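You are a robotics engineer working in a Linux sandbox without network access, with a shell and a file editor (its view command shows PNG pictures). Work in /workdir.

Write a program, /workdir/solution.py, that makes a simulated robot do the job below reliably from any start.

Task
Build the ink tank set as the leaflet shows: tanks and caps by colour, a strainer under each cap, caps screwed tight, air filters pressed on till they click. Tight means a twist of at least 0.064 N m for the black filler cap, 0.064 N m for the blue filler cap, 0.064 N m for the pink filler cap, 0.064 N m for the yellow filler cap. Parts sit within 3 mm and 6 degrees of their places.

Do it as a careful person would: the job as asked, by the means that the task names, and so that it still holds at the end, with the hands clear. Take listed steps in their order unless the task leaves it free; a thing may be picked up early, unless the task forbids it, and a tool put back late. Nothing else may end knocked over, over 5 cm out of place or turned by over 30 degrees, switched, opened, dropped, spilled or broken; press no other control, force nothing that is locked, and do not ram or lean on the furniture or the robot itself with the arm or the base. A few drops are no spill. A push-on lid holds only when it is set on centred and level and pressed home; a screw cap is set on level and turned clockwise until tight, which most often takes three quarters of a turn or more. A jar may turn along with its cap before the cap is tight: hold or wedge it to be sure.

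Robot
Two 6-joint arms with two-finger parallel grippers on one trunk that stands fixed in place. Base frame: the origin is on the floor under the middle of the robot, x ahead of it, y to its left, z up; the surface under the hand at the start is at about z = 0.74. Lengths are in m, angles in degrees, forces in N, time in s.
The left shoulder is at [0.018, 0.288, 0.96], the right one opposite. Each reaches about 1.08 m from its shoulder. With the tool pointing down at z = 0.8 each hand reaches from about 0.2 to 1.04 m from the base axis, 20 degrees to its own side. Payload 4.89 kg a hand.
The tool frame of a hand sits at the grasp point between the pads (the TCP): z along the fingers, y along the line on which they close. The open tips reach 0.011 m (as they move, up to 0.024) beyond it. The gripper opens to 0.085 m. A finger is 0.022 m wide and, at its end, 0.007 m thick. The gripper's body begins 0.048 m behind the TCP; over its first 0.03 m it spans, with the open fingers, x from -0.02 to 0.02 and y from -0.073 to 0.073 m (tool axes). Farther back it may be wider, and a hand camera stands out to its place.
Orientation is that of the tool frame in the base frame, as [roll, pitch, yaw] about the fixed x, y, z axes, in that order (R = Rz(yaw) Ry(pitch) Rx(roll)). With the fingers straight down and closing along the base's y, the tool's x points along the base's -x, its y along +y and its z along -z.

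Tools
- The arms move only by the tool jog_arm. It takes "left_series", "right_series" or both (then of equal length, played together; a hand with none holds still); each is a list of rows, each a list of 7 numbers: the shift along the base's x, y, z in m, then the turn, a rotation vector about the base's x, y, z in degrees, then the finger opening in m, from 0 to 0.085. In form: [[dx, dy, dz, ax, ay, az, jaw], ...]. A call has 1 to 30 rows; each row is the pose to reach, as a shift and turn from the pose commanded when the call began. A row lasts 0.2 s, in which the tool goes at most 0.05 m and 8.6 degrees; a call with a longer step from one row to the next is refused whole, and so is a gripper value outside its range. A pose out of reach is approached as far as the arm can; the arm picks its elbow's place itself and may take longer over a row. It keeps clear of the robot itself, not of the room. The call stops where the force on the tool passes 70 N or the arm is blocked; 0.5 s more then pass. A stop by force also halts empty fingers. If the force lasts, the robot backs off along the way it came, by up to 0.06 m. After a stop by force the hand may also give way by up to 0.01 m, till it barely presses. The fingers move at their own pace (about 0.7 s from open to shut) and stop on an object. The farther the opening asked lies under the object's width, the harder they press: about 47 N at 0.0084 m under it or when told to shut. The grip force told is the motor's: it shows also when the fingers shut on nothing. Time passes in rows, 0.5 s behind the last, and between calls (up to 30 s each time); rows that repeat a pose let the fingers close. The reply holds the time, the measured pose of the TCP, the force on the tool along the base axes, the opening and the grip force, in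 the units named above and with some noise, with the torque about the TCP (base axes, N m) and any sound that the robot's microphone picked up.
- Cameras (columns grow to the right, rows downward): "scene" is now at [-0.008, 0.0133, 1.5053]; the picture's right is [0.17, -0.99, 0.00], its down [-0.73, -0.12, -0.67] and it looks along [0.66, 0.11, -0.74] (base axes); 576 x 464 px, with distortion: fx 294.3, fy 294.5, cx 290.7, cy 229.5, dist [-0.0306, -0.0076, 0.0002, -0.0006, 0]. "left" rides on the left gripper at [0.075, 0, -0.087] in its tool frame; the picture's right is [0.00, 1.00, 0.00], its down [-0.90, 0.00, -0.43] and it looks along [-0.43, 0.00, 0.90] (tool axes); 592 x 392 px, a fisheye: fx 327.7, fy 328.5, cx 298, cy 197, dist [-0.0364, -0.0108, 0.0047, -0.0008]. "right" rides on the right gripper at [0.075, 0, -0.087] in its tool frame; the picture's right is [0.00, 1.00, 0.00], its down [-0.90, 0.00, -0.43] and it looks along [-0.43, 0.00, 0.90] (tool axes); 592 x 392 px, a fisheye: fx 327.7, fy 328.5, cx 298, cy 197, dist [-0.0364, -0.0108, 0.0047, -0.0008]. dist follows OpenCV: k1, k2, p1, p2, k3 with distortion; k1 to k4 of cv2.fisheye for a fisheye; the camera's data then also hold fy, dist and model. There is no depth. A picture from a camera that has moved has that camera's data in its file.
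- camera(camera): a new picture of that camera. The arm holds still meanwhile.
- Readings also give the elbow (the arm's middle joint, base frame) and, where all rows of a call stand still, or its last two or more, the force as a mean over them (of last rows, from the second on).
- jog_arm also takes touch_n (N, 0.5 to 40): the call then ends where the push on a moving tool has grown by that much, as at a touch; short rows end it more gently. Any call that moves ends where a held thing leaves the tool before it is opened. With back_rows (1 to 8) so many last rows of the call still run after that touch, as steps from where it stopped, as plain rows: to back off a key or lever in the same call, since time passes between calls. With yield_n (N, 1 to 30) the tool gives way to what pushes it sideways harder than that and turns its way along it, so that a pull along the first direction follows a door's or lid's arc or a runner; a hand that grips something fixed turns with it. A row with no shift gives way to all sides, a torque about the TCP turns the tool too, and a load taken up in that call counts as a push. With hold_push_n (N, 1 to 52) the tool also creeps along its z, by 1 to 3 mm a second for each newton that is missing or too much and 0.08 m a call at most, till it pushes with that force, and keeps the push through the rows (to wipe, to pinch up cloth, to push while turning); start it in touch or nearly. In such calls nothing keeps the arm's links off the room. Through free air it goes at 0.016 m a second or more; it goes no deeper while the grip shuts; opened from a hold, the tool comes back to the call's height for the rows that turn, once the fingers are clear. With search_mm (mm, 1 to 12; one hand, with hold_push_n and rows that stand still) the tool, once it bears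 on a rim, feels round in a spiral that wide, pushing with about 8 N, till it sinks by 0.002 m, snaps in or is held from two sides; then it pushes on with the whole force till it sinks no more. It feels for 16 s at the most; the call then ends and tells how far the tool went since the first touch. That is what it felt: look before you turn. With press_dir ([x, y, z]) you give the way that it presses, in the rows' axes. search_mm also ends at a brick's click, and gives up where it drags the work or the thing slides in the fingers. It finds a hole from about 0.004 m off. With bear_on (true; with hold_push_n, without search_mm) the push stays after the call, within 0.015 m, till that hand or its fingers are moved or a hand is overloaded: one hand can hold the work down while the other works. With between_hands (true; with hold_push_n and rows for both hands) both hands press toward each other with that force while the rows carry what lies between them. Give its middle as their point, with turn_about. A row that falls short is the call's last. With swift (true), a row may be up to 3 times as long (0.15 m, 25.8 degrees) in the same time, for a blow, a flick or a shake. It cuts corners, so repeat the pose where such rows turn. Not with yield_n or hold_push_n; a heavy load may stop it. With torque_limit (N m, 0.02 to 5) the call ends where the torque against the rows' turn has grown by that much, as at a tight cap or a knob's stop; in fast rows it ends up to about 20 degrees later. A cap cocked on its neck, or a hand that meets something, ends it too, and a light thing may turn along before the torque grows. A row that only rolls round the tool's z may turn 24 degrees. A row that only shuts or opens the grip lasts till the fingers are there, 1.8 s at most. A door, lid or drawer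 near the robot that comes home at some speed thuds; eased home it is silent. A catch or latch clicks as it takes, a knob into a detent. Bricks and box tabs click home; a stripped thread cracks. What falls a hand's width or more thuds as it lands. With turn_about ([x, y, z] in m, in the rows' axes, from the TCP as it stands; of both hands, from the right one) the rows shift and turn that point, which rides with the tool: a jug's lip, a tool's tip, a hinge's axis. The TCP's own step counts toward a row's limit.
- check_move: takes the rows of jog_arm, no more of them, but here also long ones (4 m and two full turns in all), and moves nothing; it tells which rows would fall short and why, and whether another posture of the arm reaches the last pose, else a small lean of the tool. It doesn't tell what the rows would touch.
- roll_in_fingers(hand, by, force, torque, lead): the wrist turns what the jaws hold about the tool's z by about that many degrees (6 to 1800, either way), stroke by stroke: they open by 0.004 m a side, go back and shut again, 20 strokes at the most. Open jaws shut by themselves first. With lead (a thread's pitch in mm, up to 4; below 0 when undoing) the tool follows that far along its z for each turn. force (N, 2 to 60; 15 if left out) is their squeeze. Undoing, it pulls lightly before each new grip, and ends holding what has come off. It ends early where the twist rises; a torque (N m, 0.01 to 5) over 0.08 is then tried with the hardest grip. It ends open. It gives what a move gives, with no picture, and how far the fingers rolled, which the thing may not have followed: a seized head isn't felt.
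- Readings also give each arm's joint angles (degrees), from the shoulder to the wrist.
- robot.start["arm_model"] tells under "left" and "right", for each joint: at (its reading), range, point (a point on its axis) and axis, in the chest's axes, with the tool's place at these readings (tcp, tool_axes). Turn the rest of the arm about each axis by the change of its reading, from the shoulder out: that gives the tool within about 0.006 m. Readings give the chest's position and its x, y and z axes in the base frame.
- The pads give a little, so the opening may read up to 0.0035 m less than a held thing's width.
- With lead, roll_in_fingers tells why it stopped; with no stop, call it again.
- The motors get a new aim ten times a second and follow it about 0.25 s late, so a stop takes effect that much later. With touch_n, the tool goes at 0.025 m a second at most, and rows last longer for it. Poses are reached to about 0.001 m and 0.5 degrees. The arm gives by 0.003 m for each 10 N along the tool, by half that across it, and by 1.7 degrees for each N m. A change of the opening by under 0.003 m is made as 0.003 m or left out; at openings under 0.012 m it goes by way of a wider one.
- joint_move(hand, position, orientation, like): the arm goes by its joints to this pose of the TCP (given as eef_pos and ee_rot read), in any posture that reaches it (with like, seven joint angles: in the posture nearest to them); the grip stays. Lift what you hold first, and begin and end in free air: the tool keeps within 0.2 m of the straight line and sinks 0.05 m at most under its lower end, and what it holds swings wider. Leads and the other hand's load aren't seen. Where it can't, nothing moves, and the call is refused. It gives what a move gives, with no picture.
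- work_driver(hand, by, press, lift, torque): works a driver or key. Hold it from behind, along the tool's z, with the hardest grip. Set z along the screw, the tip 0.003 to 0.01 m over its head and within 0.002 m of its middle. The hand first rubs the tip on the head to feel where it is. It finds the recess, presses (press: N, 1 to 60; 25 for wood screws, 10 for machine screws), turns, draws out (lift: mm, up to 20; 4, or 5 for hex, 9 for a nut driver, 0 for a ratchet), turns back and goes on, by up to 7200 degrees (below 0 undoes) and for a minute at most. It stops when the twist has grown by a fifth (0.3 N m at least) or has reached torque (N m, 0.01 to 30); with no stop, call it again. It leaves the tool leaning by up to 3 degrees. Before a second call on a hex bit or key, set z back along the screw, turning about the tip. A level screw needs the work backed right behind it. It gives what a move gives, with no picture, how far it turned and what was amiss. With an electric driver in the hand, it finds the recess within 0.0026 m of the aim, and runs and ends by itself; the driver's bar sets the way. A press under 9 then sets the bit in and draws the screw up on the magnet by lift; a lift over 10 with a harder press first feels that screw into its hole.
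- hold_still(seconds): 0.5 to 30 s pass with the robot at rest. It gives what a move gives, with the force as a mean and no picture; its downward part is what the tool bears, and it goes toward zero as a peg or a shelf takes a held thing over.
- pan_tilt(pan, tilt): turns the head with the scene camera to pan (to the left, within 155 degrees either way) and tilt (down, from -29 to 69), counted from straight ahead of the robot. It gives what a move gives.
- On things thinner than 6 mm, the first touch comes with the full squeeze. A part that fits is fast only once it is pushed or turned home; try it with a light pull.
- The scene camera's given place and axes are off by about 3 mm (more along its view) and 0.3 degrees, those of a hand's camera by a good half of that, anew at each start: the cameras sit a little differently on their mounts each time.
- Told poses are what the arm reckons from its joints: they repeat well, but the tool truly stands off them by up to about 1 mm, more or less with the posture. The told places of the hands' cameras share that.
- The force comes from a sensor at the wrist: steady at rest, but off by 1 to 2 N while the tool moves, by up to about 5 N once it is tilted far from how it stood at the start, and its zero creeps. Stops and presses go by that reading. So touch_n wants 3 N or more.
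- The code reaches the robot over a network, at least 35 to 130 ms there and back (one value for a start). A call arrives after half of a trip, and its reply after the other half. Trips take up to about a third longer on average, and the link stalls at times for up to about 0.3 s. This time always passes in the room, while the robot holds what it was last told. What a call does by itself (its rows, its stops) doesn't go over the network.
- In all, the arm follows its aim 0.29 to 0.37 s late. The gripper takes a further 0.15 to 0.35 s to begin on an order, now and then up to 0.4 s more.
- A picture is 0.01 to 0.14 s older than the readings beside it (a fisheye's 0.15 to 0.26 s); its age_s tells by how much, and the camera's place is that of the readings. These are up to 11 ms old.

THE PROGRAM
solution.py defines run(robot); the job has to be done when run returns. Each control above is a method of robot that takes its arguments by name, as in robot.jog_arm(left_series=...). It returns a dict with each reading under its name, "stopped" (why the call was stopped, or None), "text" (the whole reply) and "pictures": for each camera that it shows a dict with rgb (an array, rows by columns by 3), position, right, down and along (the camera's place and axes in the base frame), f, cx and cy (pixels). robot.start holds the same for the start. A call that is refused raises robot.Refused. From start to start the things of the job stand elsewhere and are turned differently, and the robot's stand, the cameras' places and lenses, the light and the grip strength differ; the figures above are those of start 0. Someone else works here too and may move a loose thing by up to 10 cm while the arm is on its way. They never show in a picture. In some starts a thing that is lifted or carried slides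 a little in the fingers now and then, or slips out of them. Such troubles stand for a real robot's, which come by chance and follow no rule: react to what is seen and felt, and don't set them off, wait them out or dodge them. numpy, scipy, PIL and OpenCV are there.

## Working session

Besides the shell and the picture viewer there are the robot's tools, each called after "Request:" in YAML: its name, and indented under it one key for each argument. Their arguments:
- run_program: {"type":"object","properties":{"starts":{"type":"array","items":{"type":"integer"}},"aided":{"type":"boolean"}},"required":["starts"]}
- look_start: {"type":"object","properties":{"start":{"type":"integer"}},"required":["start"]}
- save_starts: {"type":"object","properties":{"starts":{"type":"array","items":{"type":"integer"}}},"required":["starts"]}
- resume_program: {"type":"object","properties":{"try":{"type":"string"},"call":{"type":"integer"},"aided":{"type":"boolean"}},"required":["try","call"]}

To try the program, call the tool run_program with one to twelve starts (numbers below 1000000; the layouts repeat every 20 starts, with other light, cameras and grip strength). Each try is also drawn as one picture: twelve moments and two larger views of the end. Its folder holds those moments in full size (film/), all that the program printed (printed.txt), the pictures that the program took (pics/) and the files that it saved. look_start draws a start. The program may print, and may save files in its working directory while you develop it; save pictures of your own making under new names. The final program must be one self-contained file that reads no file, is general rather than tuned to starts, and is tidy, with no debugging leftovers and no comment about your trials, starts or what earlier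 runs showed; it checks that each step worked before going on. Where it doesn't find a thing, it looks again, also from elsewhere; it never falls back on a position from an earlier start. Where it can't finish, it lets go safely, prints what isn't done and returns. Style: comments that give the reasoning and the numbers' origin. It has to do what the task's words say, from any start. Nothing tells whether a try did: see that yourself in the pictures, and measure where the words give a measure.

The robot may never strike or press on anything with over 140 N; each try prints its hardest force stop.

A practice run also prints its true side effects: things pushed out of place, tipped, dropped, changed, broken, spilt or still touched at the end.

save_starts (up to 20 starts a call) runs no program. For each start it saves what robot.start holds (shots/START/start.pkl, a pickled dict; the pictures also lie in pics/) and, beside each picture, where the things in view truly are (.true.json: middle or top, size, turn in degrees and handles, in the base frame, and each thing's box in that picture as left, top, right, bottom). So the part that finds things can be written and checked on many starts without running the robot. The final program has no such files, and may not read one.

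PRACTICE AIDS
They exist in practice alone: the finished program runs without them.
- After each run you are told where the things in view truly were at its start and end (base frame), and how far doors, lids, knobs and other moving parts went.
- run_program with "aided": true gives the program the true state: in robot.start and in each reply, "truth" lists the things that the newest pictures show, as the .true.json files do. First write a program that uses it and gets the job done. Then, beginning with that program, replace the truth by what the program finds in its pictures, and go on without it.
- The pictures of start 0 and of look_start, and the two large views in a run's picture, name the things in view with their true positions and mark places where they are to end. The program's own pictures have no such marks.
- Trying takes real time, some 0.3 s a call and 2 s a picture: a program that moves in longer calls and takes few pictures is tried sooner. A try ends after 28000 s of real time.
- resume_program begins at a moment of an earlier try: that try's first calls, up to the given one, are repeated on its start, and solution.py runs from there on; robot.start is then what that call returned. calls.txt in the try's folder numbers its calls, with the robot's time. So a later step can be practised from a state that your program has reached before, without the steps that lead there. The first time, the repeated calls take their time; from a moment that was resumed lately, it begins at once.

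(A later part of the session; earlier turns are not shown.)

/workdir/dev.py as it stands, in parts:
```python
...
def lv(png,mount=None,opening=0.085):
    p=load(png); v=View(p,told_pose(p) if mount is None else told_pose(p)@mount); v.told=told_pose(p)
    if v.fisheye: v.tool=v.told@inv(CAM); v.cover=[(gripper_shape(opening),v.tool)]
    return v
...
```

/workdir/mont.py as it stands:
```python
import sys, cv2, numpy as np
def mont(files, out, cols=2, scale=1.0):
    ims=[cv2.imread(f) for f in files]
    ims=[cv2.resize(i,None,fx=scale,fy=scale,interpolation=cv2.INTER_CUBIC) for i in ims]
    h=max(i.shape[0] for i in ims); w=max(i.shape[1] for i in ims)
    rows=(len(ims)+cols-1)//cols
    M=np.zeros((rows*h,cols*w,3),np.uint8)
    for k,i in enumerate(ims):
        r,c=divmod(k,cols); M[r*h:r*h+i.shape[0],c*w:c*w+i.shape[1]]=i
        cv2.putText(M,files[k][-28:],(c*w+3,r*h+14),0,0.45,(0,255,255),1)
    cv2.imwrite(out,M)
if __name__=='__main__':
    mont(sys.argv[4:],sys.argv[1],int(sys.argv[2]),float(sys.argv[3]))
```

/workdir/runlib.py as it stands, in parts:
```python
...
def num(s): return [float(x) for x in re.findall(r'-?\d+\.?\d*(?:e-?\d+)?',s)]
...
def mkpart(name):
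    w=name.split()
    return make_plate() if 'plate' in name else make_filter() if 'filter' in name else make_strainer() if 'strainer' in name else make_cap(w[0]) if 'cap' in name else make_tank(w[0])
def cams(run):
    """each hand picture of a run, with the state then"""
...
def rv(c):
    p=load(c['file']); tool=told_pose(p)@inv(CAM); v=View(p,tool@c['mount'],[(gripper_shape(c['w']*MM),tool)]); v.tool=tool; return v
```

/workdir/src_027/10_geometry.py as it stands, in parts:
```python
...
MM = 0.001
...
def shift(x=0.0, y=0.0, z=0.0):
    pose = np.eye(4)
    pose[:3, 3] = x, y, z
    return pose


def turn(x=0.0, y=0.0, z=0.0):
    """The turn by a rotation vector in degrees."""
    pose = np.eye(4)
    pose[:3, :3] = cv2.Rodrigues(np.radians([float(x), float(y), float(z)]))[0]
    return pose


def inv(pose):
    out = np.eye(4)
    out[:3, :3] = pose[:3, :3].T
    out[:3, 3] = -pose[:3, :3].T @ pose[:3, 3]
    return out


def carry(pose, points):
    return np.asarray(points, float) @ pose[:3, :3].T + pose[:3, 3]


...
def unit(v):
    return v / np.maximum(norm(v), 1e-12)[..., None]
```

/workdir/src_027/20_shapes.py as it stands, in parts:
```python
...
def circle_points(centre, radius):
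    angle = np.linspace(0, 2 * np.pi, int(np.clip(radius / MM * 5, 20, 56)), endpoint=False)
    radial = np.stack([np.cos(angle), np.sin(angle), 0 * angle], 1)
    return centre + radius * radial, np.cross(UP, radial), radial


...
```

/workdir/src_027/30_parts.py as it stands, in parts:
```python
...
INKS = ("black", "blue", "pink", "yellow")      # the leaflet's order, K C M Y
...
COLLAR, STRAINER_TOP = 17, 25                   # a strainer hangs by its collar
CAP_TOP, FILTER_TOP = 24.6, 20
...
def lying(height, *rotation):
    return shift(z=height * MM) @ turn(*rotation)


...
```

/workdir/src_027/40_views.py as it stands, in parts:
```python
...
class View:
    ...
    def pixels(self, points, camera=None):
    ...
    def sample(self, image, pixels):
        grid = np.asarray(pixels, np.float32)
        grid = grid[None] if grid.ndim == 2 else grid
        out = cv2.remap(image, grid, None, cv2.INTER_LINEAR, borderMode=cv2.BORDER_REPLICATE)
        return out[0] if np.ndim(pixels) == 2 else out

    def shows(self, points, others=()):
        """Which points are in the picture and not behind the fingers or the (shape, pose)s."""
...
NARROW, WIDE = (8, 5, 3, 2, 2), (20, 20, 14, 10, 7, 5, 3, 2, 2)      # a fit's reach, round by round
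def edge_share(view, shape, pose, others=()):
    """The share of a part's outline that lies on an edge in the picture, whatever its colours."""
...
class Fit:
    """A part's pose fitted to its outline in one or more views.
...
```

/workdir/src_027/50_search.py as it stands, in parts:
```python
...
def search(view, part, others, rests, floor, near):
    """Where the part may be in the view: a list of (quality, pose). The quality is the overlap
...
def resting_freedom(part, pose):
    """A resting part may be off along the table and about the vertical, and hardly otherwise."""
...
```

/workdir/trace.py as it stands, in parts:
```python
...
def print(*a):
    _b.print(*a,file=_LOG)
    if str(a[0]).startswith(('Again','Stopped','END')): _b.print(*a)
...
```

```bash
cd /workdir && sed -n 477,560p runs/027_start38/log.txt | cut -c1-220; export OMP_NUM_THREADS=1; python3 - <<'E'
from runlib import *
from mont import mont
C=cams('runs/027_start38')
sel=[c for c in C if 260<=c['n']<=325]
for c in sel: print(c['n'],c['hand'],c['who'],c['file'])
mont([c['file'] for c in sel if c['who'].startswith(('pick','look<view_set','find','look<find'))][:9],'v/a.png',3,1.0)
E
```

```text
>> find ['blue cap'] cpu 75
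  #271 r973 t558 l _follow<travel<find n15  -> (585.7 117.0 1000.2) y-17.2 l14.9 F[ 0.9  0.1 -0.4] Tz-0.020 w84.8/85.0 g0 
  #272 l cam look<look<find r974
>> locate [''] cpu 75
    fit or_propped<search<locate 0.56/86 [  1.48  -3.31  -0.24 -13.44  -1.07   0.  ] (656.9 10.8 739.8) y0.1 l13.5
    fit or_propped<search<locate 0.33/141 [  1.25  -2.25   2.34 -14.16   2.5    0.  ] (657.1 15.9 762.3) y0.3 l165.6
    fit or_propped<search<locate 0.70/125 [ 4.79  2.9   2.13  5.   -4.62  0.  ] (660.5 24.3 749.7) y-107.5 l85.4
    fit or_propped<search<locate 0.26/86 [ 8.08 -8.56  3.89  3.79 -0.16  0.  ] (632.2 35.9 826.9) y-0.0 l3.8
    fit or_propped<search<locate 0.19/141 [ 0.25  2.22 -0.47  5.06 -0.57  0.  ] (633.7 32.7 848.1) y0.0 l174.9
    fit or_propped<search<locate 0.37/127 [  2.32  -5.07   4.91 -21.16  -0.32   0.  ] (628.5 52.1 835.2) y-124.4 l89.7
    fit or_propped<search<locate 0.20/84 [ 0.76  1.33 -1.73 -7.49  2.77  0.  ] (616.3 33.9 836.7) y-131.3 l92.8
    fit or_propped<search<locate 0.35/127 [ 0.77 -2.57  3.69 -6.97 -0.79  0.  ] (627.8 52.5 836.7) y-116.5 l89.2
    fit or_propped<search<locate 0.12/126 [ 0.93 -1.2  -8.86 -6.25  2.61  0.  ] (609.1 30.4 836.6) y-146.9 l92.6
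    fit or_propped<search<locate 0.35/139 [-1.59  1.75  3.78  3.38  0.72  0.  ] (629.7 52.6 839.1) y73.3 l90.7
    at blue cap (658.9 27.1 754.5) y74.7 l90.0
>> relocate ['blue cap'] cpu 77
>> pick ['blue cap', ''] cpu 78
  #273 r980 t564 l _follow<travel<pick n15  -> (469.9 599.5 1080.6) y0.1 l0.1 F[-0.4  0.2  0.4] Tz-0.010 w84.8/85.0 g0 
  #274 r983 t569 r _follow<travel<pick n18  -> (651.1 1.3 919.4) y74.5 l35.0 F[-0.3  2.3 -1.6] Tz-0.090 w41.2/40.8 g0 
  #275 r986 t574 r _follow<travel<pick n24 {'touch_n': 6} -> (651.0 0.9 804.9) y74.3 l35.2 F[ 0.4  2.3 -1.1] Tz-0.010 w41.2/40.8 g0 
  #276 r cam look<pick<_pick r987
    fit confirm<sight<pick 0.98/86 [-0.03  1.11  0.48  1.95 -0.01  0.  ] (659.8 26.4 754.5) y-107.3 l90.0
  #277 r988 t576 r _follow<pick<_pick n1  -> (651.4 0.0 805.2) y72.7 l35.2 F[ 0.4  2.2 -1.7] Tz-0.020 w41.2/40.8 g0 
  #278 r989 t578 r _follow<pick<_pick n9 {'touch_n': 5} -> (651.4 -0.1 769.1) y72.7 l35.2 F[-0.1  2.1 -1.3] Tz-0.040 w41.2/40.8 g0 
  #279 r992 t581 r _follow<set_jaw<pick n3  -> (651.3 -0.1 769.0) y72.7 l35.2 F[ 0.   1.7 -1.2] Tz-0.020 w28.8/22.3 g28 
  #280 r cam look<pick<_pick r993
    fit fit_in_fingers<pick<_pick 0.71/62 [-1.05  0.24  0.39 -0.02  1.55  0.  ] (659.8 26.0 755.6) y72.4 l91.5
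  #281 r994 t582 r _follow<pick<_pick n2  -> (651.3 -0.0 789.4) y72.7 l35.2 F[ 0.2  2.1 -1.9] Tz-0.020 w28.8/22.3 g28 
    held (-15.9 -0.3 28.9) [  82.8    0.5 -159.8] ref (-14.7 -0.3 26.8) [  85.     0.5 -158.6]
>> set_down ['right'] cpu 78
  #282 r1000 t587 r _follow<is_bare<set_down n19  -> (617.3 267.7 918.8) y-31.5 l0.1 F[-0.4  0.1 -0.3] Tz-0.030 w28.8/22.3 g29 
  #283 r cam look<look<is_bare r1001
    fit look<is_bare<set_down 0.89/62 [ 0.02  0.01  0.   -0.    0.    0.  ] (629.7 259.8 892.0) y148.5 l56.3
  #284 r1005 t590 r _follow<travel<set_down n9  -> (596.5 276.0 909.4) y-45.4 l54.8 F[-0.3  3.3 -2.2] Tz0.230 w28.8/22.3 g28 
  #285 r1012 t596 r _follow<travel<set_down n26 {'touch_n': 6} -> (596.1 276.7 787.6) y-45.4 l54.8 F[-0.3  3.3 -2.1] Tz0.230 w28.8/22.3 g28 
  #286 r1017 t600 r _follow<set_down<relocate n25 {'touch_n': 4} -> (596.0 276.1 769.0) y-45.4 l55.0 F[ 0.4  3.3 -1.8] Tz0.280 w28.8/22.3 g28 ['stopped in row 19 (right han']
  #287 r1018 t602 r _follow<set_jaw<let_go n3  -> (596.0 276.1 769.1) y-45.3 l54.6 F[ 0.1  3.4 -2.3] Tz0.290 w40.8/40.8 g0 
  #288 r1019 t604 r _follow<rise<set_down n5  -> (596.5 276.2 890.6) y-45.3 l54.6 F[ 0.1  3.5 -2.5] Tz0.280 w40.8/40.8 g0 
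>> pick ['blue cap', ''] cpu 78
  #289 r1024 t610 r _follow<travel<pick n25  -> (470.3 -599.3 1080.6) y-0.2 l0.1 F[-0.4  0.1 -0.2] Tz-0.020 w40.8/40.8 g0 
  #290 r1027 t614 l _follow<travel<pick n16  -> (586.2 285.3 892.6) y-0.4 l0.2 F[-0.5  0.4  0.7] Tz0.000 w41.2/40.8 g0 
  #291 r1030 t619 l _follow<travel<pick n20 {'touch_n': 6} -> (586.1 285.9 798.8) y-0.4 l0.1 F[-0.3  0.5  0.8] Tz0.020 w41.2/40.8 g0 
  #292 l cam look<pick<_pick r1031
    fit confirm<sight<pick 1.00/86 [ 2.09 -0.49 -0.02 -0.01  0.03  0.  ] (584.9 287.8 740.0) y134.7 l0.0
  #293 r1032 t620 l _follow<pick<_pick n1  -> (584.9 287.7 799.0) y-0.4 l0.1 F[-0.5  0.5  0.5] Tz0.010 w41.2/40.8 g0 
  #294 r1033 t622 l _follow<pick<_pick n6 {'touch_n': 5} -> (584.9 287.5 775.2) y-0.4 l0.1 F[-0.8  0.3  0.4] Tz0.010 w41.2/40.8 g0 
  #295 r1035 t624 l _follow<set_jaw<pick n3  -> (584.8 287.5 775.2) y-0.4 l0.1 F[-0.7  0.2  0.6] Tz0.010 w28.4/22.3 g26 
  #296 l cam look<pick<_pick r1036
    fit fit_in_fingers<pick<_pick 0.87/62 [ 0.84  0.63 -0.65 -0.05  0.31  0.  ] (585.7 288.2 739.3) y-0.3 l0.3
  #297 r1038 t625 l _follow<pick<_pick n2  -> (584.7 287.3 795.1) y-0.4 l0.1 F[-0.4  0.5  0.3] Tz-0.020 w28.4/22.3 g27 
    held (-0.5 0.6 35.2) [ 0.1  0.1 -0.1] ref (-0.9 0.6 35.9) [ 0.2  0.4 -0.1]
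>> insert ['left', 'blue cap', '', 1] cpu 79
  #298 r1042 t629 l _follow<travel<view_set n14  -> (589.9 140.8 902.9) y72.7 l0.1 F[-0.1  0.9  0.4] Tz-0.010 w28.4/22.3 g26 
  #299 l cam look<look<view_set r1043
    fit look<view_set<insert 0.87/62 [-0.02 -0.   -0.01 -0.   -0.   -0.  ] (589.6 141.7 867.0) y72.8 l0.5
    fit confirm<sight<view_set 0.83/1223 [0.03 0.08 0.18 0.14 0.02 0.08] (613.0 128.7 740.2) y-17.1 l0.1
    fit insert 0.72/93 [ 0.47 -0.47 -0.    0.    0.    0.  ] (588.4 135.7 748.0) y-17.1 l0.0
  #300 r1045 t630 l _follow<travel<insert n2  -> (585.4 124.9 901.7) y72.6 l0.1 F[-0.5  0.5  0.1] Tz0.010 w28.4/22.3 g26 
  #301 r1047 t632 l _follow<travel<insert n4 {'touch_n': 6} -> (585.7 124.4 887.7) y73.1 l0.1 F[-0.5  0.6  0.8] Tz0.010 w28.4/22.3 g26 
  #302 r1051 t634 l _follow<insert n22 {'touch_n': 4} -> (585.7 124.4 883.3) y73.1 l0.1 F[-0.1  0.7  1.3] Tz0.010 w28.4/22.3 g26 ['stopped in row 7 (left hand)']
  #303 l cam look<look<insert r1052
    fit look<insert 0.73/62 [-0.01 -0.   -0.01 -0.   -0.   -0.  ] (585.3 125.4 847.4) y73.2 l0.4
  #304 r1055 t636 l _follow<insert n3  -> (584.8 124.0 886.9) y73.1 l0.1 F[-0.1  0.6  0.3] Tz0.000 w28.4/22.3 g26 
  #305 r1058 t637 l _follow<insert n21 {'touch_n': 4} -> (584.9 125.1 883.4) y73.1 l0.1 F[-0.2  0.8  1.1] Tz0.000 w28.4/22.3 g27 ['stopped in row 6 (left hand)']
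  #306 l cam look<look<insert r1059
    fit look<insert 0.74/62 [-0.01  0.   -0.01 -0.   -0.   -0.  ] (584.5 126.1 847.5) y73.2 l0.4
  #307 r1062 t639 l _follow<insert n3  -> (584.3 125.5 886.0) y72.8 l0.3 F[-0.3  0.2  0.1] Tz0.000 w28.4/22.3 g26 
  #308 r1066 t641 l _follow<insert n21 {'touch_n': 4} -> (584.3 125.5 883.3) y72.8 l0.3 F[-0.4  0.5  1.3] Tz0.000 w28.4/22.3 g26 ['stopped in row 6 (left hand)']
  #309 l cam look<look<insert r1067
    fit look<insert 0.79/62 [-0.01 -0.   -0.01 -0.   -0.   -0.  ] (583.9 126.6 847.4) y72.9 l0.2
  #310 r1070 t642 l _follow<insert n3  -> (584.9 123.4 886.7) y72.8 l0.3 F[-0.2 -0.1  0.2] Tz-0.010 w28.4/22.3 g26 
  #311 r1074 t644 l _follow<insert n21 {'touch_n': 4} -> (585.0 123.3 883.2) y72.8 l0.3 F[-0.7  0.6  1.5] Tz0.000 w28.4/22.3 g26 ['stopped in row 7 (left hand)']
  #312 l cam look<look<insert r1075
    fit look<insert 0.77/62 [-0.01 -0.   -0.01 -0.   -0.   -0.  ] (584.6 124.4 847.3) y72.9 l0.2
  #313 r1078 t645 l _follow<insert n3  -> (586.4 125.8 886.4) y72.8 l0.3 F[-0.4  0.1  0.1] Tz0.000 w28.4/22.3 g26 
  #314 r1082 t647 l _follow<insert n21 {'touch_n': 4} -> (586.6 125.8 883.3) y72.8 l0.3 F[-0.6  0.9  1.6] Tz0.000 w28.4/22.3 g26 ['stopped in row 6 (left hand)']
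  #315 l cam look<look<insert r1083
    fit look<insert 0.85/62 [-0.01 -0.   -0.01 -0.   -0.   -0.  ] (586.2 126.9 847.4) y72.9 l0.2
  #316 r1087 t649 l _follow<insert n3  -> (586.1 123.4 886.5) y72.8 l0.3 F[-0.5  0.9  0.4] Tz0.000 w28.4/22.3 g26 
  #317 r1091 t650 l _follow<insert n21 {'touch_n': 4} -> (586.2 123.4 883.2) y72.8 l0.3 F[-0.3  0.4  1.4] Tz0.010 w28.4/22.3 g26 ['stopped in row 6 (left hand)']
  #318 l cam look<look<insert r1093
    fit look<insert 0.81/62 [-0.01 -0.   -0.01 -0.   -0.   -0.  ] (585.8 124.5 847.3) y72.9 l0.2
  #319 r1095 t652 l _follow<insert n3  -> (586.8 124.4 886.4) y72.8 l0.3 F[-0.4  0.6  0.6] Tz-0.010 w28.4/22.3 g26 
  #320 r1099 t654 l _follow<insert n21 {'touch_n': 4} -> (586.7 124.7 883.3) y72.8 l0.3 F[-0.4  0.4  1.6] Tz0.010 w28.4/22.3 g26 ['stopped in row 6 (left hand)']
262 l look<pick<_pick runs/027_start38/pics/303_left.png
270 l look<look<view_set runs/027_start38/pics/311_left.png
272 l look<look<find runs/027_start38/pics/313_left.png
276 r look<pick<_pick runs/027_start38/pics/318_right.png
280 r look<pick<_pick runs/027_start38/pics/322_right.png
283 r look<look<is_bare runs/027_start38/pics/325_right.png
292 l look<pick<_pick runs/027_start38/pics/335_left.png
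296 l look<pick<_pick runs/027_start38/pics/339_left.png
299 l look<look<view_set runs/027_start38/pics/343_left.png
303 l look<look<insert runs/027_start38/pics/347_left.png
306 l look<look<insert runs/027_start38/pics/350_left.png
309 l look<look<insert runs/027_start38/pics/353_left.png
312 l look<look<insert runs/027_start38/pics/356_left.png
315 l look<look<insert runs/027_start38/pics/359_left.png
318 l look<look<insert runs/027_start38/pics/362_left.png
321 l look<look<insert runs/027_start38/pics/365_left.png
324 l look<look<insert runs/027_start38/pics/368_left.pngTraceback (most recent call last):
  File "<stdin>", line 6, in <module>
  File "/workdir/mont.py", line 5, in mont
    h=max(i.shape[0] for i in ims); w=max(i.shape[1] for i in ims)
ValueError: max() iterable argument is empty
```

```bash
cd /workdir && P=runs/027_start38/pics; python3 mont.py v/a.png 3 1.0 $P/313_left.png $P/318_right.png $P/322_right.png $P/335_left.png $P/343_left.png $P/347_left.png
```

```text
(no output)
```

View /workdir/v/a.png

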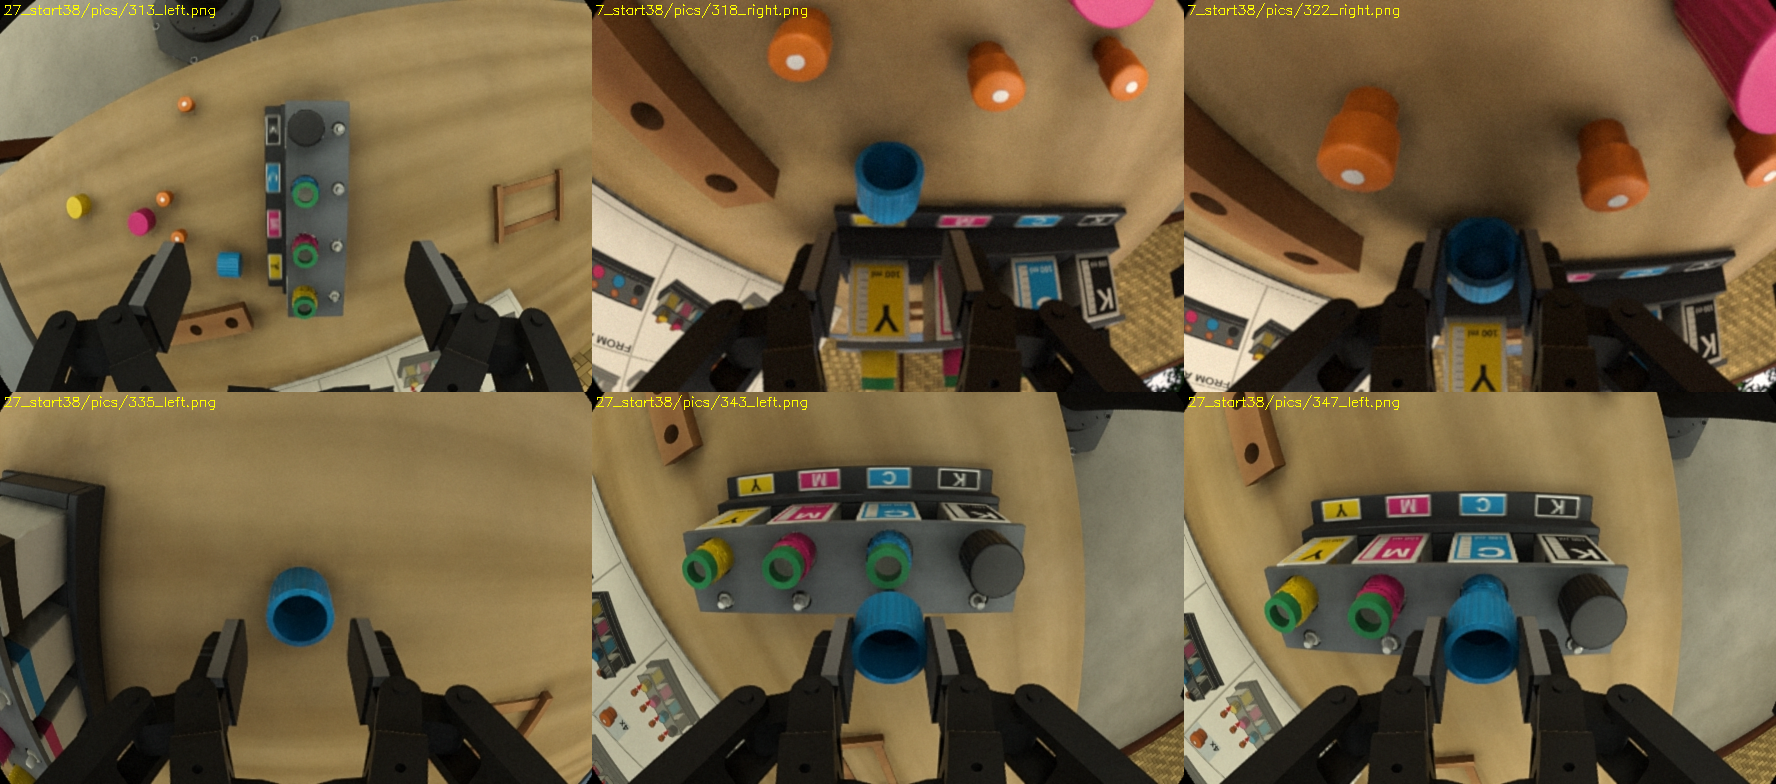

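```bash
cd /workdir && cat dev.py | head -40; cat > t_mouth.py <<'E'
from runlib import *
import sys
def P4(s):
    m=re.search(r'\(([-\d. ]+)\) y([-\d.]+) l([\d.]+)',s); x=np.array(num(m[1]))*MM; return x,float(m[2]),float(m[3])
rows=[]
for run in sorted(glob.glob('runs/02[1-7]_*')+glob.glob('runs/01[5-9]_*')):
    try: C=cams(run)
    except Exception as e: print(run,e); continue
    seen=0
    for c in C:
        if c['part'] and 'cap' in c['part'] and 'pick' in c['who'] and c['fits'] and 'confirm' in c['fits'][0]:
            x,yaw,lean=P4(c['fits'][0]); part=mkpart(c['part']); v=rv(c)
            if lean<20: cands=[shift(*x)]
            elif lean>160: cands=[shift(*x)@turn(x=180)]
            else: cands=[shift(*x)@turn(z=yaw+k)@turn(y=90) for k in (0,180)]
            f=max((Fit([v],part.shape[:1],p,resting_freedom(part,p)) for p in cands),key=lambda f:f.score)
            if f.score<0.55: continue
            pose=f.pose; flip=pose@lying(CAP_TOP,180,0,0)
            facing=min((pose,flip),key=lambda p:carry(inv(p),v.eye)[2])
            e=unit(carry(inv(facing),v.eye))[2]
            def lum(r):
                P=carry(facing,circle_points(np.zeros(3),r*MM)[0]); P=P[v.shows(P)]
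                return np.median(v.sample(v.rgb,v.pixels(P)).sum(1)) if len(P) else np.nan
            def lum2():
                P=carry(facing,circle_points(np.zeros(3),12.6*MM)[0]); Q=carry(facing,circle_points(np.zeros(3),9.6*MM)[0][np.linspace(0,47,56).round().astype(int)])
                a,b=(v.sample(v.rgb,v.pixels(p)).sum(1) for p in (Q,P)); return np.percentile(a/b,[25,50,75])
            es=edge_share(v,part.shape[1:],facing)
            r=(run[5:],c['n'],c['part'],round(lean),facing is pose,round(f.score,2),round(e,2),round(lum(8)/lum(12.6),2),lum2().round(2),round(es,2),c['file'].split('/')[-1])
            rows.append(r)
            if lean>20 or r[7]<0.9 or es>0.15: print(*r)
ok=[r for r in rows if r[3]<20 and r[7]>0.8]
for ink in INKS:
    a=np.array([[r[7],r[9],*r[8]] for r in ok if ink in r[2]]); print(ink,len(a),a.min(0),a.max(0))
E
export OMP_NUM_THREADS=1 OPENBLAS_NUM_THREADS=1; time python3 t_mouth.py
```

```text
import glob, json, numpy as np, cv2
for f in sorted(glob.glob('/workdir/src/*.py')): exec(compile(open(f).read(),f,'exec'))
from lib import load
CAM=np.eye(4); _a=np.radians(25.46); CAM[:3,:3]=np.array([[0,1,0],[-np.cos(_a),0,-np.sin(_a)],[-np.sin(_a),0,np.cos(_a)]]).T; CAM[:3,3]=[0.075,0,-0.087]
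def lv(png,mount=None,opening=0.085):
    p=load(png); v=View(p,told_pose(p) if mount is None else told_pose(p)@mount); v.told=told_pose(p)
    if v.fisheye: v.tool=v.told@inv(CAM); v.cover=[(gripper_shape(opening),v.tool)]
    return v
def draw(v,items,scale=4,crop=True,pad=14,gamma=1.0,others=()):
    im=cv2.resize((255*(np.clip(v.rgb,0,255)[:,:,::-1]/255)**gamma).astype(np.uint8),None,fx=scale,fy=scale,interpolation=cv2.INTER_CUBIC); A=[]
    for shape,pose in items:
        P,px,n,mix=expected_edges(v,shape,pose,others); o,s=find_edges(v,px,n,mix,2); A.append(px)
        for p,oo,ss in zip(px,o,s):
            cv2.circle(im,tuple(int(round(c)) for c in (p+0.5)*scale-0.5),1,(0,255,0) if abs(oo)<1 and ss>EDGE_CONTRAST else (0,0,255),-1)
    if crop and len(np.concatenate(A)):
        A=np.concatenate(A); lo=np.maximum((A.min(0)-pad)*scale,0).astype(int); hi=((A.max(0)+pad)*scale).astype(int)
        im=im[lo[1]:hi[1],lo[0]:hi[0]]
    return im
def tile(ims,out,W=1800):
    rows=[];cur=[];w=0
    for i in ims:
        if w+i.shape[1]>W and cur: rows.append(cur);cur=[];w=0
        cur.append(i[:,:W]);w+=i.shape[1]
    rows.append(cur); H=[max(i.shape[0] for i in r) for r in rows]
    M=np.zeros((sum(H),max(sum(i.shape[1] for i in r) for r in rows),3),np.uint8);y=0
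    for r,h in zip(rows,H):
        x=0
        for i in r: M[y:y+i.shape[0],x:x+i.shape[1]]=i;x+=i.shape[1]
        y+=h
    cv2.imwrite(out,M)
def P3(p): return '(%.1f %.1f %.1f) yaw %.2f lean %.2f'%(*(p[:3,3]*1000),yaw_of(p),lean_of(p))
np.set_printoptions(precision=2,suppress=True,linewidth=160)
def plane(v,pose,w,h,res=0.2,st=10):
    """picture of the plane z=0 of pose, x in w, y in h (mm)"""
    xs=np.arange(w[0],w[1],res); ys=np.arange(h[1],h[0],-res)
    P=carry(pose,np.stack(np.broadcast_arrays(xs[None,:],ys[:,None],0.0),-1)*MM)
    im=cv2.remap(v.rgb,v.pixels(P).astype(np.float32),None,cv2.INTER_CUBIC).clip(0,255).astype(np.uint8)[:,:,::-1].copy()
    for x in np.arange(np.ceil(w[0]/st)*st,w[1],st):
        for y in np.arange(np.ceil(h[0]/st)*st,h[1],st):
            cv2.circle(im,(int((x-w[0])/res),int((h[1]-y)/res)),1,(0,0,255) if x and y else(0,255,0),-1)
026_start21 344 blue cap 180 True 0.6 -0.4 0.35 [0.43 0.5  0.55] 0.36 392_right.png
026_start25 358 blue cap 0 False 1.0 -0.86 1.0 [0.97 0.99 1.01] 0.16 406_left.png
026_start27 399 pink cap 0 False 0.93 -0.86 0.98 [0.96 1.   1.04] 0.16 448_left.png
027_start21 321 blue cap 180 True 0.65 -0.4 0.34 [0.37 0.44 0.59] 0.27 365_right.png
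027_start30 335 black cap 90 False 0.7 -0.81 1.09 [0.88 1.01 1.23] 0.25 381_left.png
027_start30 391 blue cap 0 False 1.0 -0.86 0.96 [0.95 0.98 1.  ] 0.24 439_left.png
027_start30 441 pink cap 0 False 1.0 -0.86 1.01 [0.98 1.   1.02] 0.22 491_left.png
027_start30 484 yellow cap 0 False 0.97 -0.87 1.0 [0.97 0.99 1.01] 0.2 536_left.png
027_start34 482 yellow cap 0 False 0.86 -0.84 0.94 [0.94 0.96 0.99] 0.18 534_left.png
027_start36 374 pink cap 90 False 0.94 -0.44 0.38 [0.34 0.45 0.55] 0.56 422_left.png
027_start36 404 pink cap 0 False 1.0 -0.85 0.19 [0.11 0.22 0.27] 0.0 454_left.png
027_start36 479 pink cap 0 False 0.99 -0.85 0.22 [0.11 0.23 0.31] 0.0 531_left.png
027_start36 554 pink cap 0 False 1.0 -0.85 0.2 [0.14 0.21 0.28] 0.0 608_left.png
027_start36 629 pink cap 0 False 1.0 -0.86 0.2 [0.12 0.23 0.3 ] 0.04 684_left.png
027_start36 704 pink cap 0 False 1.0 -0.86 0.22 [0.11 0.23 0.34] 0.0 761_left.png
027_start36 779 pink cap 0 False 1.0 -0.86 0.22 [0.11 0.25 0.34] 0.05 837_left.png
027_start36 854 pink cap 0 False 0.97 -0.85 0.2 [0.11 0.22 0.32] 0.0 914_left.png
027_start36 929 pink cap 0 False 1.0 -0.86 0.22 [0.1  0.23 0.31] 0.04 990_left.png
027_start36 1004 pink cap 0 False 0.97 -0.85 0.22 [0.12 0.22 0.3 ] 0.0 1066_left.png
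027_start36 1079 pink cap 0 False 1.0 -0.86 0.21 [0.11 0.22 0.28] 0.0 1142_left.png
027_start38 276 blue cap 90 False 0.99 -0.82 0.37 [0.32 0.37 0.61] 0.53 318_right.png
027_start38 292 blue cap 0 False 1.0 -0.86 0.26 [0.17 0.3  0.4 ] 0.16 335_left.png
027_start38 367 blue cap 0 False 1.0 -0.85 0.3 [0.17 0.34 0.41] 0.09 413_left.png
027_start38 442 blue cap 0 False 1.0 -0.86 0.26 [0.17 0.32 0.38] 0.09 490_left.png
027_start38 517 blue cap 0 False 1.0 -0.86 0.27 [0.18 0.3  0.33] 0.09 568_left.png
027_start38 592 blue cap 0 False 0.97 -0.85 0.3 [0.16 0.33 0.4 ] 0.2 644_left.png
027_start38 667 blue cap 0 False 1.0 -0.86 0.29 [0.17 0.31 0.41] 0.16 721_left.png
027_start38 742 blue cap 0 False 1.0 -0.86 0.29 [0.18 0.32 0.41] 0.07 798_left.png
027_start38 817 blue cap 0 False 1.0 -0.86 0.28 [0.17 0.34 0.4 ] 0.13 874_left.png
027_start38 892 blue cap 0 False 1.0 -0.86 0.28 [0.16 0.33 0.37] 0.11 951_left.png
027_start38 967 blue cap 0 False 0.99 -0.85 0.28 [0.16 0.32 0.38] 0.05 1027_left.png
027_start38 1042 blue cap 0 False 1.0 -0.86 0.29 [0.18 0.32 0.4 ] 0.05 1103_left.png
black 62 [0.92 0.   0.88 0.93 0.99] [1.05 0.15 1.   1.03 1.12]
blue 74 [0.94 0.   0.94 0.96 0.98] [1.02 0.24 0.99 1.   1.04]
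pink 58 [0.96 0.   0.94 0.97 0.99] [1.03 0.22 0.99 1.01 1.04]
yellow 58 [0.94 0.   0.94 0.96 0.99] [1.01 0.2  1.   1.   1.02]
real	0m9.287s
user	0m8.564s
sys	0m0.345s
```

```bash
cd /workdir && cat > t_flip.py <<'E'
from runlib import *
import sys
def P4(s):
    m=re.search(r'\(([-\d. ]+)\) y([-\d.]+) l([\d.]+)',s); x=np.array(num(m[1]))*MM; return x,float(m[2]),float(m[3])
R={}
for run in sorted(glob.glob('runs/02[1-7]_*')):
    try: C=cams(run)
    except Exception as e: print(run,e); continue
    for c in C:
        if c['part'] and ('filter' in c['part'] or 'strainer' in c['part']) and 'pick' in c['who'] and c['fits'] and 'confirm' in c['fits'][0]:
            x,yaw,lean=P4(c['fits'][0]); part=mkpart(c['part']); v=rv(c)
            if lean<20: cands=[shift(*x)]
            elif lean>160: cands=[shift(*x)@turn(x=180)]
            else: cands=[shift(*x)@turn(z=yaw+k)@turn(y=lean) for k in (0,180)]
            f=max((Fit([v],part.shape,p,resting_freedom(part,p)) for p in cands),key=lambda f:f.score)
            top=FILTER_TOP if 'filter' in c['part'] else STRAINER_TOP
            flip=f.pose@lying(top,180,0,0)
            if 'strainer' in c['part'] and 20<lean<160:
                m=carry(f.pose,[0,0,12.5*MM]); flip=shift(*m)@turn(z=180)@shift(*-m)@f.pose
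            g=max((Fit([v],part.shape,flip,resting_freedom(part,flip),r) for r in (NARROW,WIDE)),key=lambda f:f.score)
            R.setdefault((c['part'],round(lean/90)),[]).append((f.score,g.score))
            if lean>20 or g.score>f.score-0.15: print(run[5:],c['n'],c['part'],lean,'%.2f %.2f'%(f.score,g.score),c['file'].split('/')[-1])
for k,a in R.items(): a=np.array(a); print(k,len(a),np.percentile(a,[0,10,50,90,100],axis=0).T)
v=lv('runs/027_start36/pics/454_left.png')
for c in cams('runs/027_start38')+cams('runs/027_start36'):
    if c['n'] in (292,404,367,479) and 'pick' in c['who'] and 'cap' in c['part'] and 'confirm' in c['fits'][0]:
        x,yaw,lean=P4(c['fits'][0]); v=rv(c); p=shift(*x)@lying(CAP_TOP,180,0,0)
        print(c['n'],[(r,int(np.median(v.sample(v.rgb,v.pixels(carry(p,circle_points(np.zeros(3),r*MM)[0]))).sum(1)))) for r in np.arange(10,15,0.5).tolist()])
E
export OMP_NUM_THREADS=1 OPENBLAS_NUM_THREADS=1; time python3 t_flip.py
```

```text
021_start70 414 air filter 0.0 0.00 0.63 462_left.png
021_start72 212 strainer 0.0 0.00 0.00 251_left.png
021_start72 217 strainer 78.0 0.96 0.14 256_left.png
021_start73 201 strainer 0.0 0.00 0.00 236_left.png
021_start74 127 strainer 0.0 0.00 0.00 156_left.png
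021_start74 221 strainer 78.1 0.72 0.18 260_right.png
021_start74 553 air filter 90.0 0.95 0.40 608_right.png
021_start74 568 air filter 90.0 0.00 0.14 624_right.png
021_start75 432 air filter 0.0 0.00 0.66 480_left.png
021_start75 505 air filter 0.0 0.00 0.54 556_right.png
021_start77 150 strainer 0.0 0.00 0.30 181_left.png
021_start78 401 air filter 0.0 0.00 0.00 451_left.png
021_start83 238 strainer 78.1 0.75 0.26 279_left.png
026_start22 243 strainer 78.0 0.55 0.13 283_right.png
026_start22 248 strainer 78.0 0.60 0.24 288_right.png
026_start22 254 strainer 78.1 0.62 0.20 295_left.png
026_start22 464 air filter 0.0 0.00 0.00 516_left.png
026_start23 311 strainer 180.0 0.65 0.20 355_left.png
026_start23 327 strainer 90.0 0.00 0.00 372_right.png
026_start24 287 strainer 78.0 0.97 0.17 332_left.png
026_start24 493 air filter 0.0 0.00 0.00 547_left.png
026_start24 573 air filter 180.0 0.97 0.38 630_right.png
026_start24 589 air filter 85.6 0.16 0.29 646_left.png
026_start24 631 air filter 90.0 0.96 0.54 690_right.png
026_start25 532 air filter 0.0 0.00 0.00 587_left.png
026_start27 210 strainer 78.0 0.97 0.18 247_left.png
026_start27 261 strainer 0.0 0.25 0.59 303_left.png
026_start27 266 strainer 180.0 0.59 0.17 308_left.png
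026_start27 281 strainer 89.5 0.00 0.10 324_left.png
026_start28 194 strainer 0.0 0.00 0.00 230_right.png
026_start28 523 air filter 90.0 0.53 0.45 576_left.png
026_start28 528 air filter 180.0 0.30 0.21 582_left.png
026_start28 533 air filter 90.0 0.43 0.61 587_left.png
026_start28 548 air filter 90.0 0.99 0.53 602_left.png
027_start30 198 strainer 0.0 0.00 0.00 235_left.png
027_start30 252 strainer 78.1 0.96 0.16 293_left.png
027_start30 286 strainer 78.0 0.98 0.16 329_left.png
027_start30 550 air filter 0.0 0.20 0.59 604_left.png
027_start31 188 strainer 0.0 0.00 0.00 223_left.png
027_start31 211 strainer 0.0 0.00 0.00 248_right.png
027_start31 228 strainer 180.0 0.59 0.12 267_left.png
027_start31 243 strainer 90.9 0.00 0.09 283_left.png
027_start31 271 strainer 78.0 0.97 0.16 313_left.png
027_start31 308 strainer 78.0 0.63 0.17 353_right.png
027_start33 278 strainer 180.0 0.33 0.20 320_right.png
027_start33 286 strainer 180.0 0.35 0.09 329_right.png
027_start33 294 strainer 0.0 0.26 0.62 337_left.png
027_start33 306 strainer 0.0 0.26 0.59 350_left.png
027_start33 312 strainer 180.0 0.38 0.15 357_right.png
027_start33 328 strainer 89.0 0.00 0.09 374_left.png
027_start34 612 air filter 90.0 0.97 0.47 668_right.png
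027_start39 466 air filter 90.0 1.00 0.51 518_right.png
('strainer', 0) 186 [[0.   0.66 0.94 0.97 0.99]
 [0.   0.2  0.28 0.34 0.62]]
('air filter', 0) 128 [[0.   0.86 0.99 1.   1.  ]
 [0.   0.53 0.58 0.64 0.68]]
('strainer', 1) 16 [[0.   0.   0.68 0.97 0.98]
 [0.   0.09 0.16 0.22 0.26]]
('air filter', 1) 9 [[0.   0.13 0.95 0.99 1.  ]
 [0.14 0.26 0.47 0.56 0.61]]
('strainer', 2) 6 [[0.33 0.34 0.49 0.62 0.65]
 [0.09 0.11 0.16 0.2  0.2 ]]
('air filter', 2) 2 [[0.3  0.37 0.63 0.9  0.97]
 [0.21 0.23 0.29 0.36 0.38]]
292 [(10.0, 102), (10.5, 114), (11.0, 135), (11.5, 174), (12.0, 235), (12.5, 257), (13.0, 291), (13.5, 332), (14.0, 338), (14.5, 335)]
367 [(10.0, 103), (10.5, 115), (11.0, 137), (11.5, 174), (12.0, 245), (12.5, 281), (13.0, 308), (13.5, 315), (14.0, 321), (14.5, 325)]
404 [(10.0, 95), (10.5, 122), (11.0, 152), (11.5, 216), (12.0, 357), (12.5, 391), (13.0, 392), (13.5, 407), (14.0, 407), (14.5, 412)]
479 [(10.0, 99), (10.5, 124), (11.0, 160), (11.5, 217), (12.0, 354), (12.5, 390), (13.0, 389), (13.5, 407), (14.0, 419), (14.5, 413)]
real	0m19.617s
user	0m18.977s
sys	0m0.380s
```

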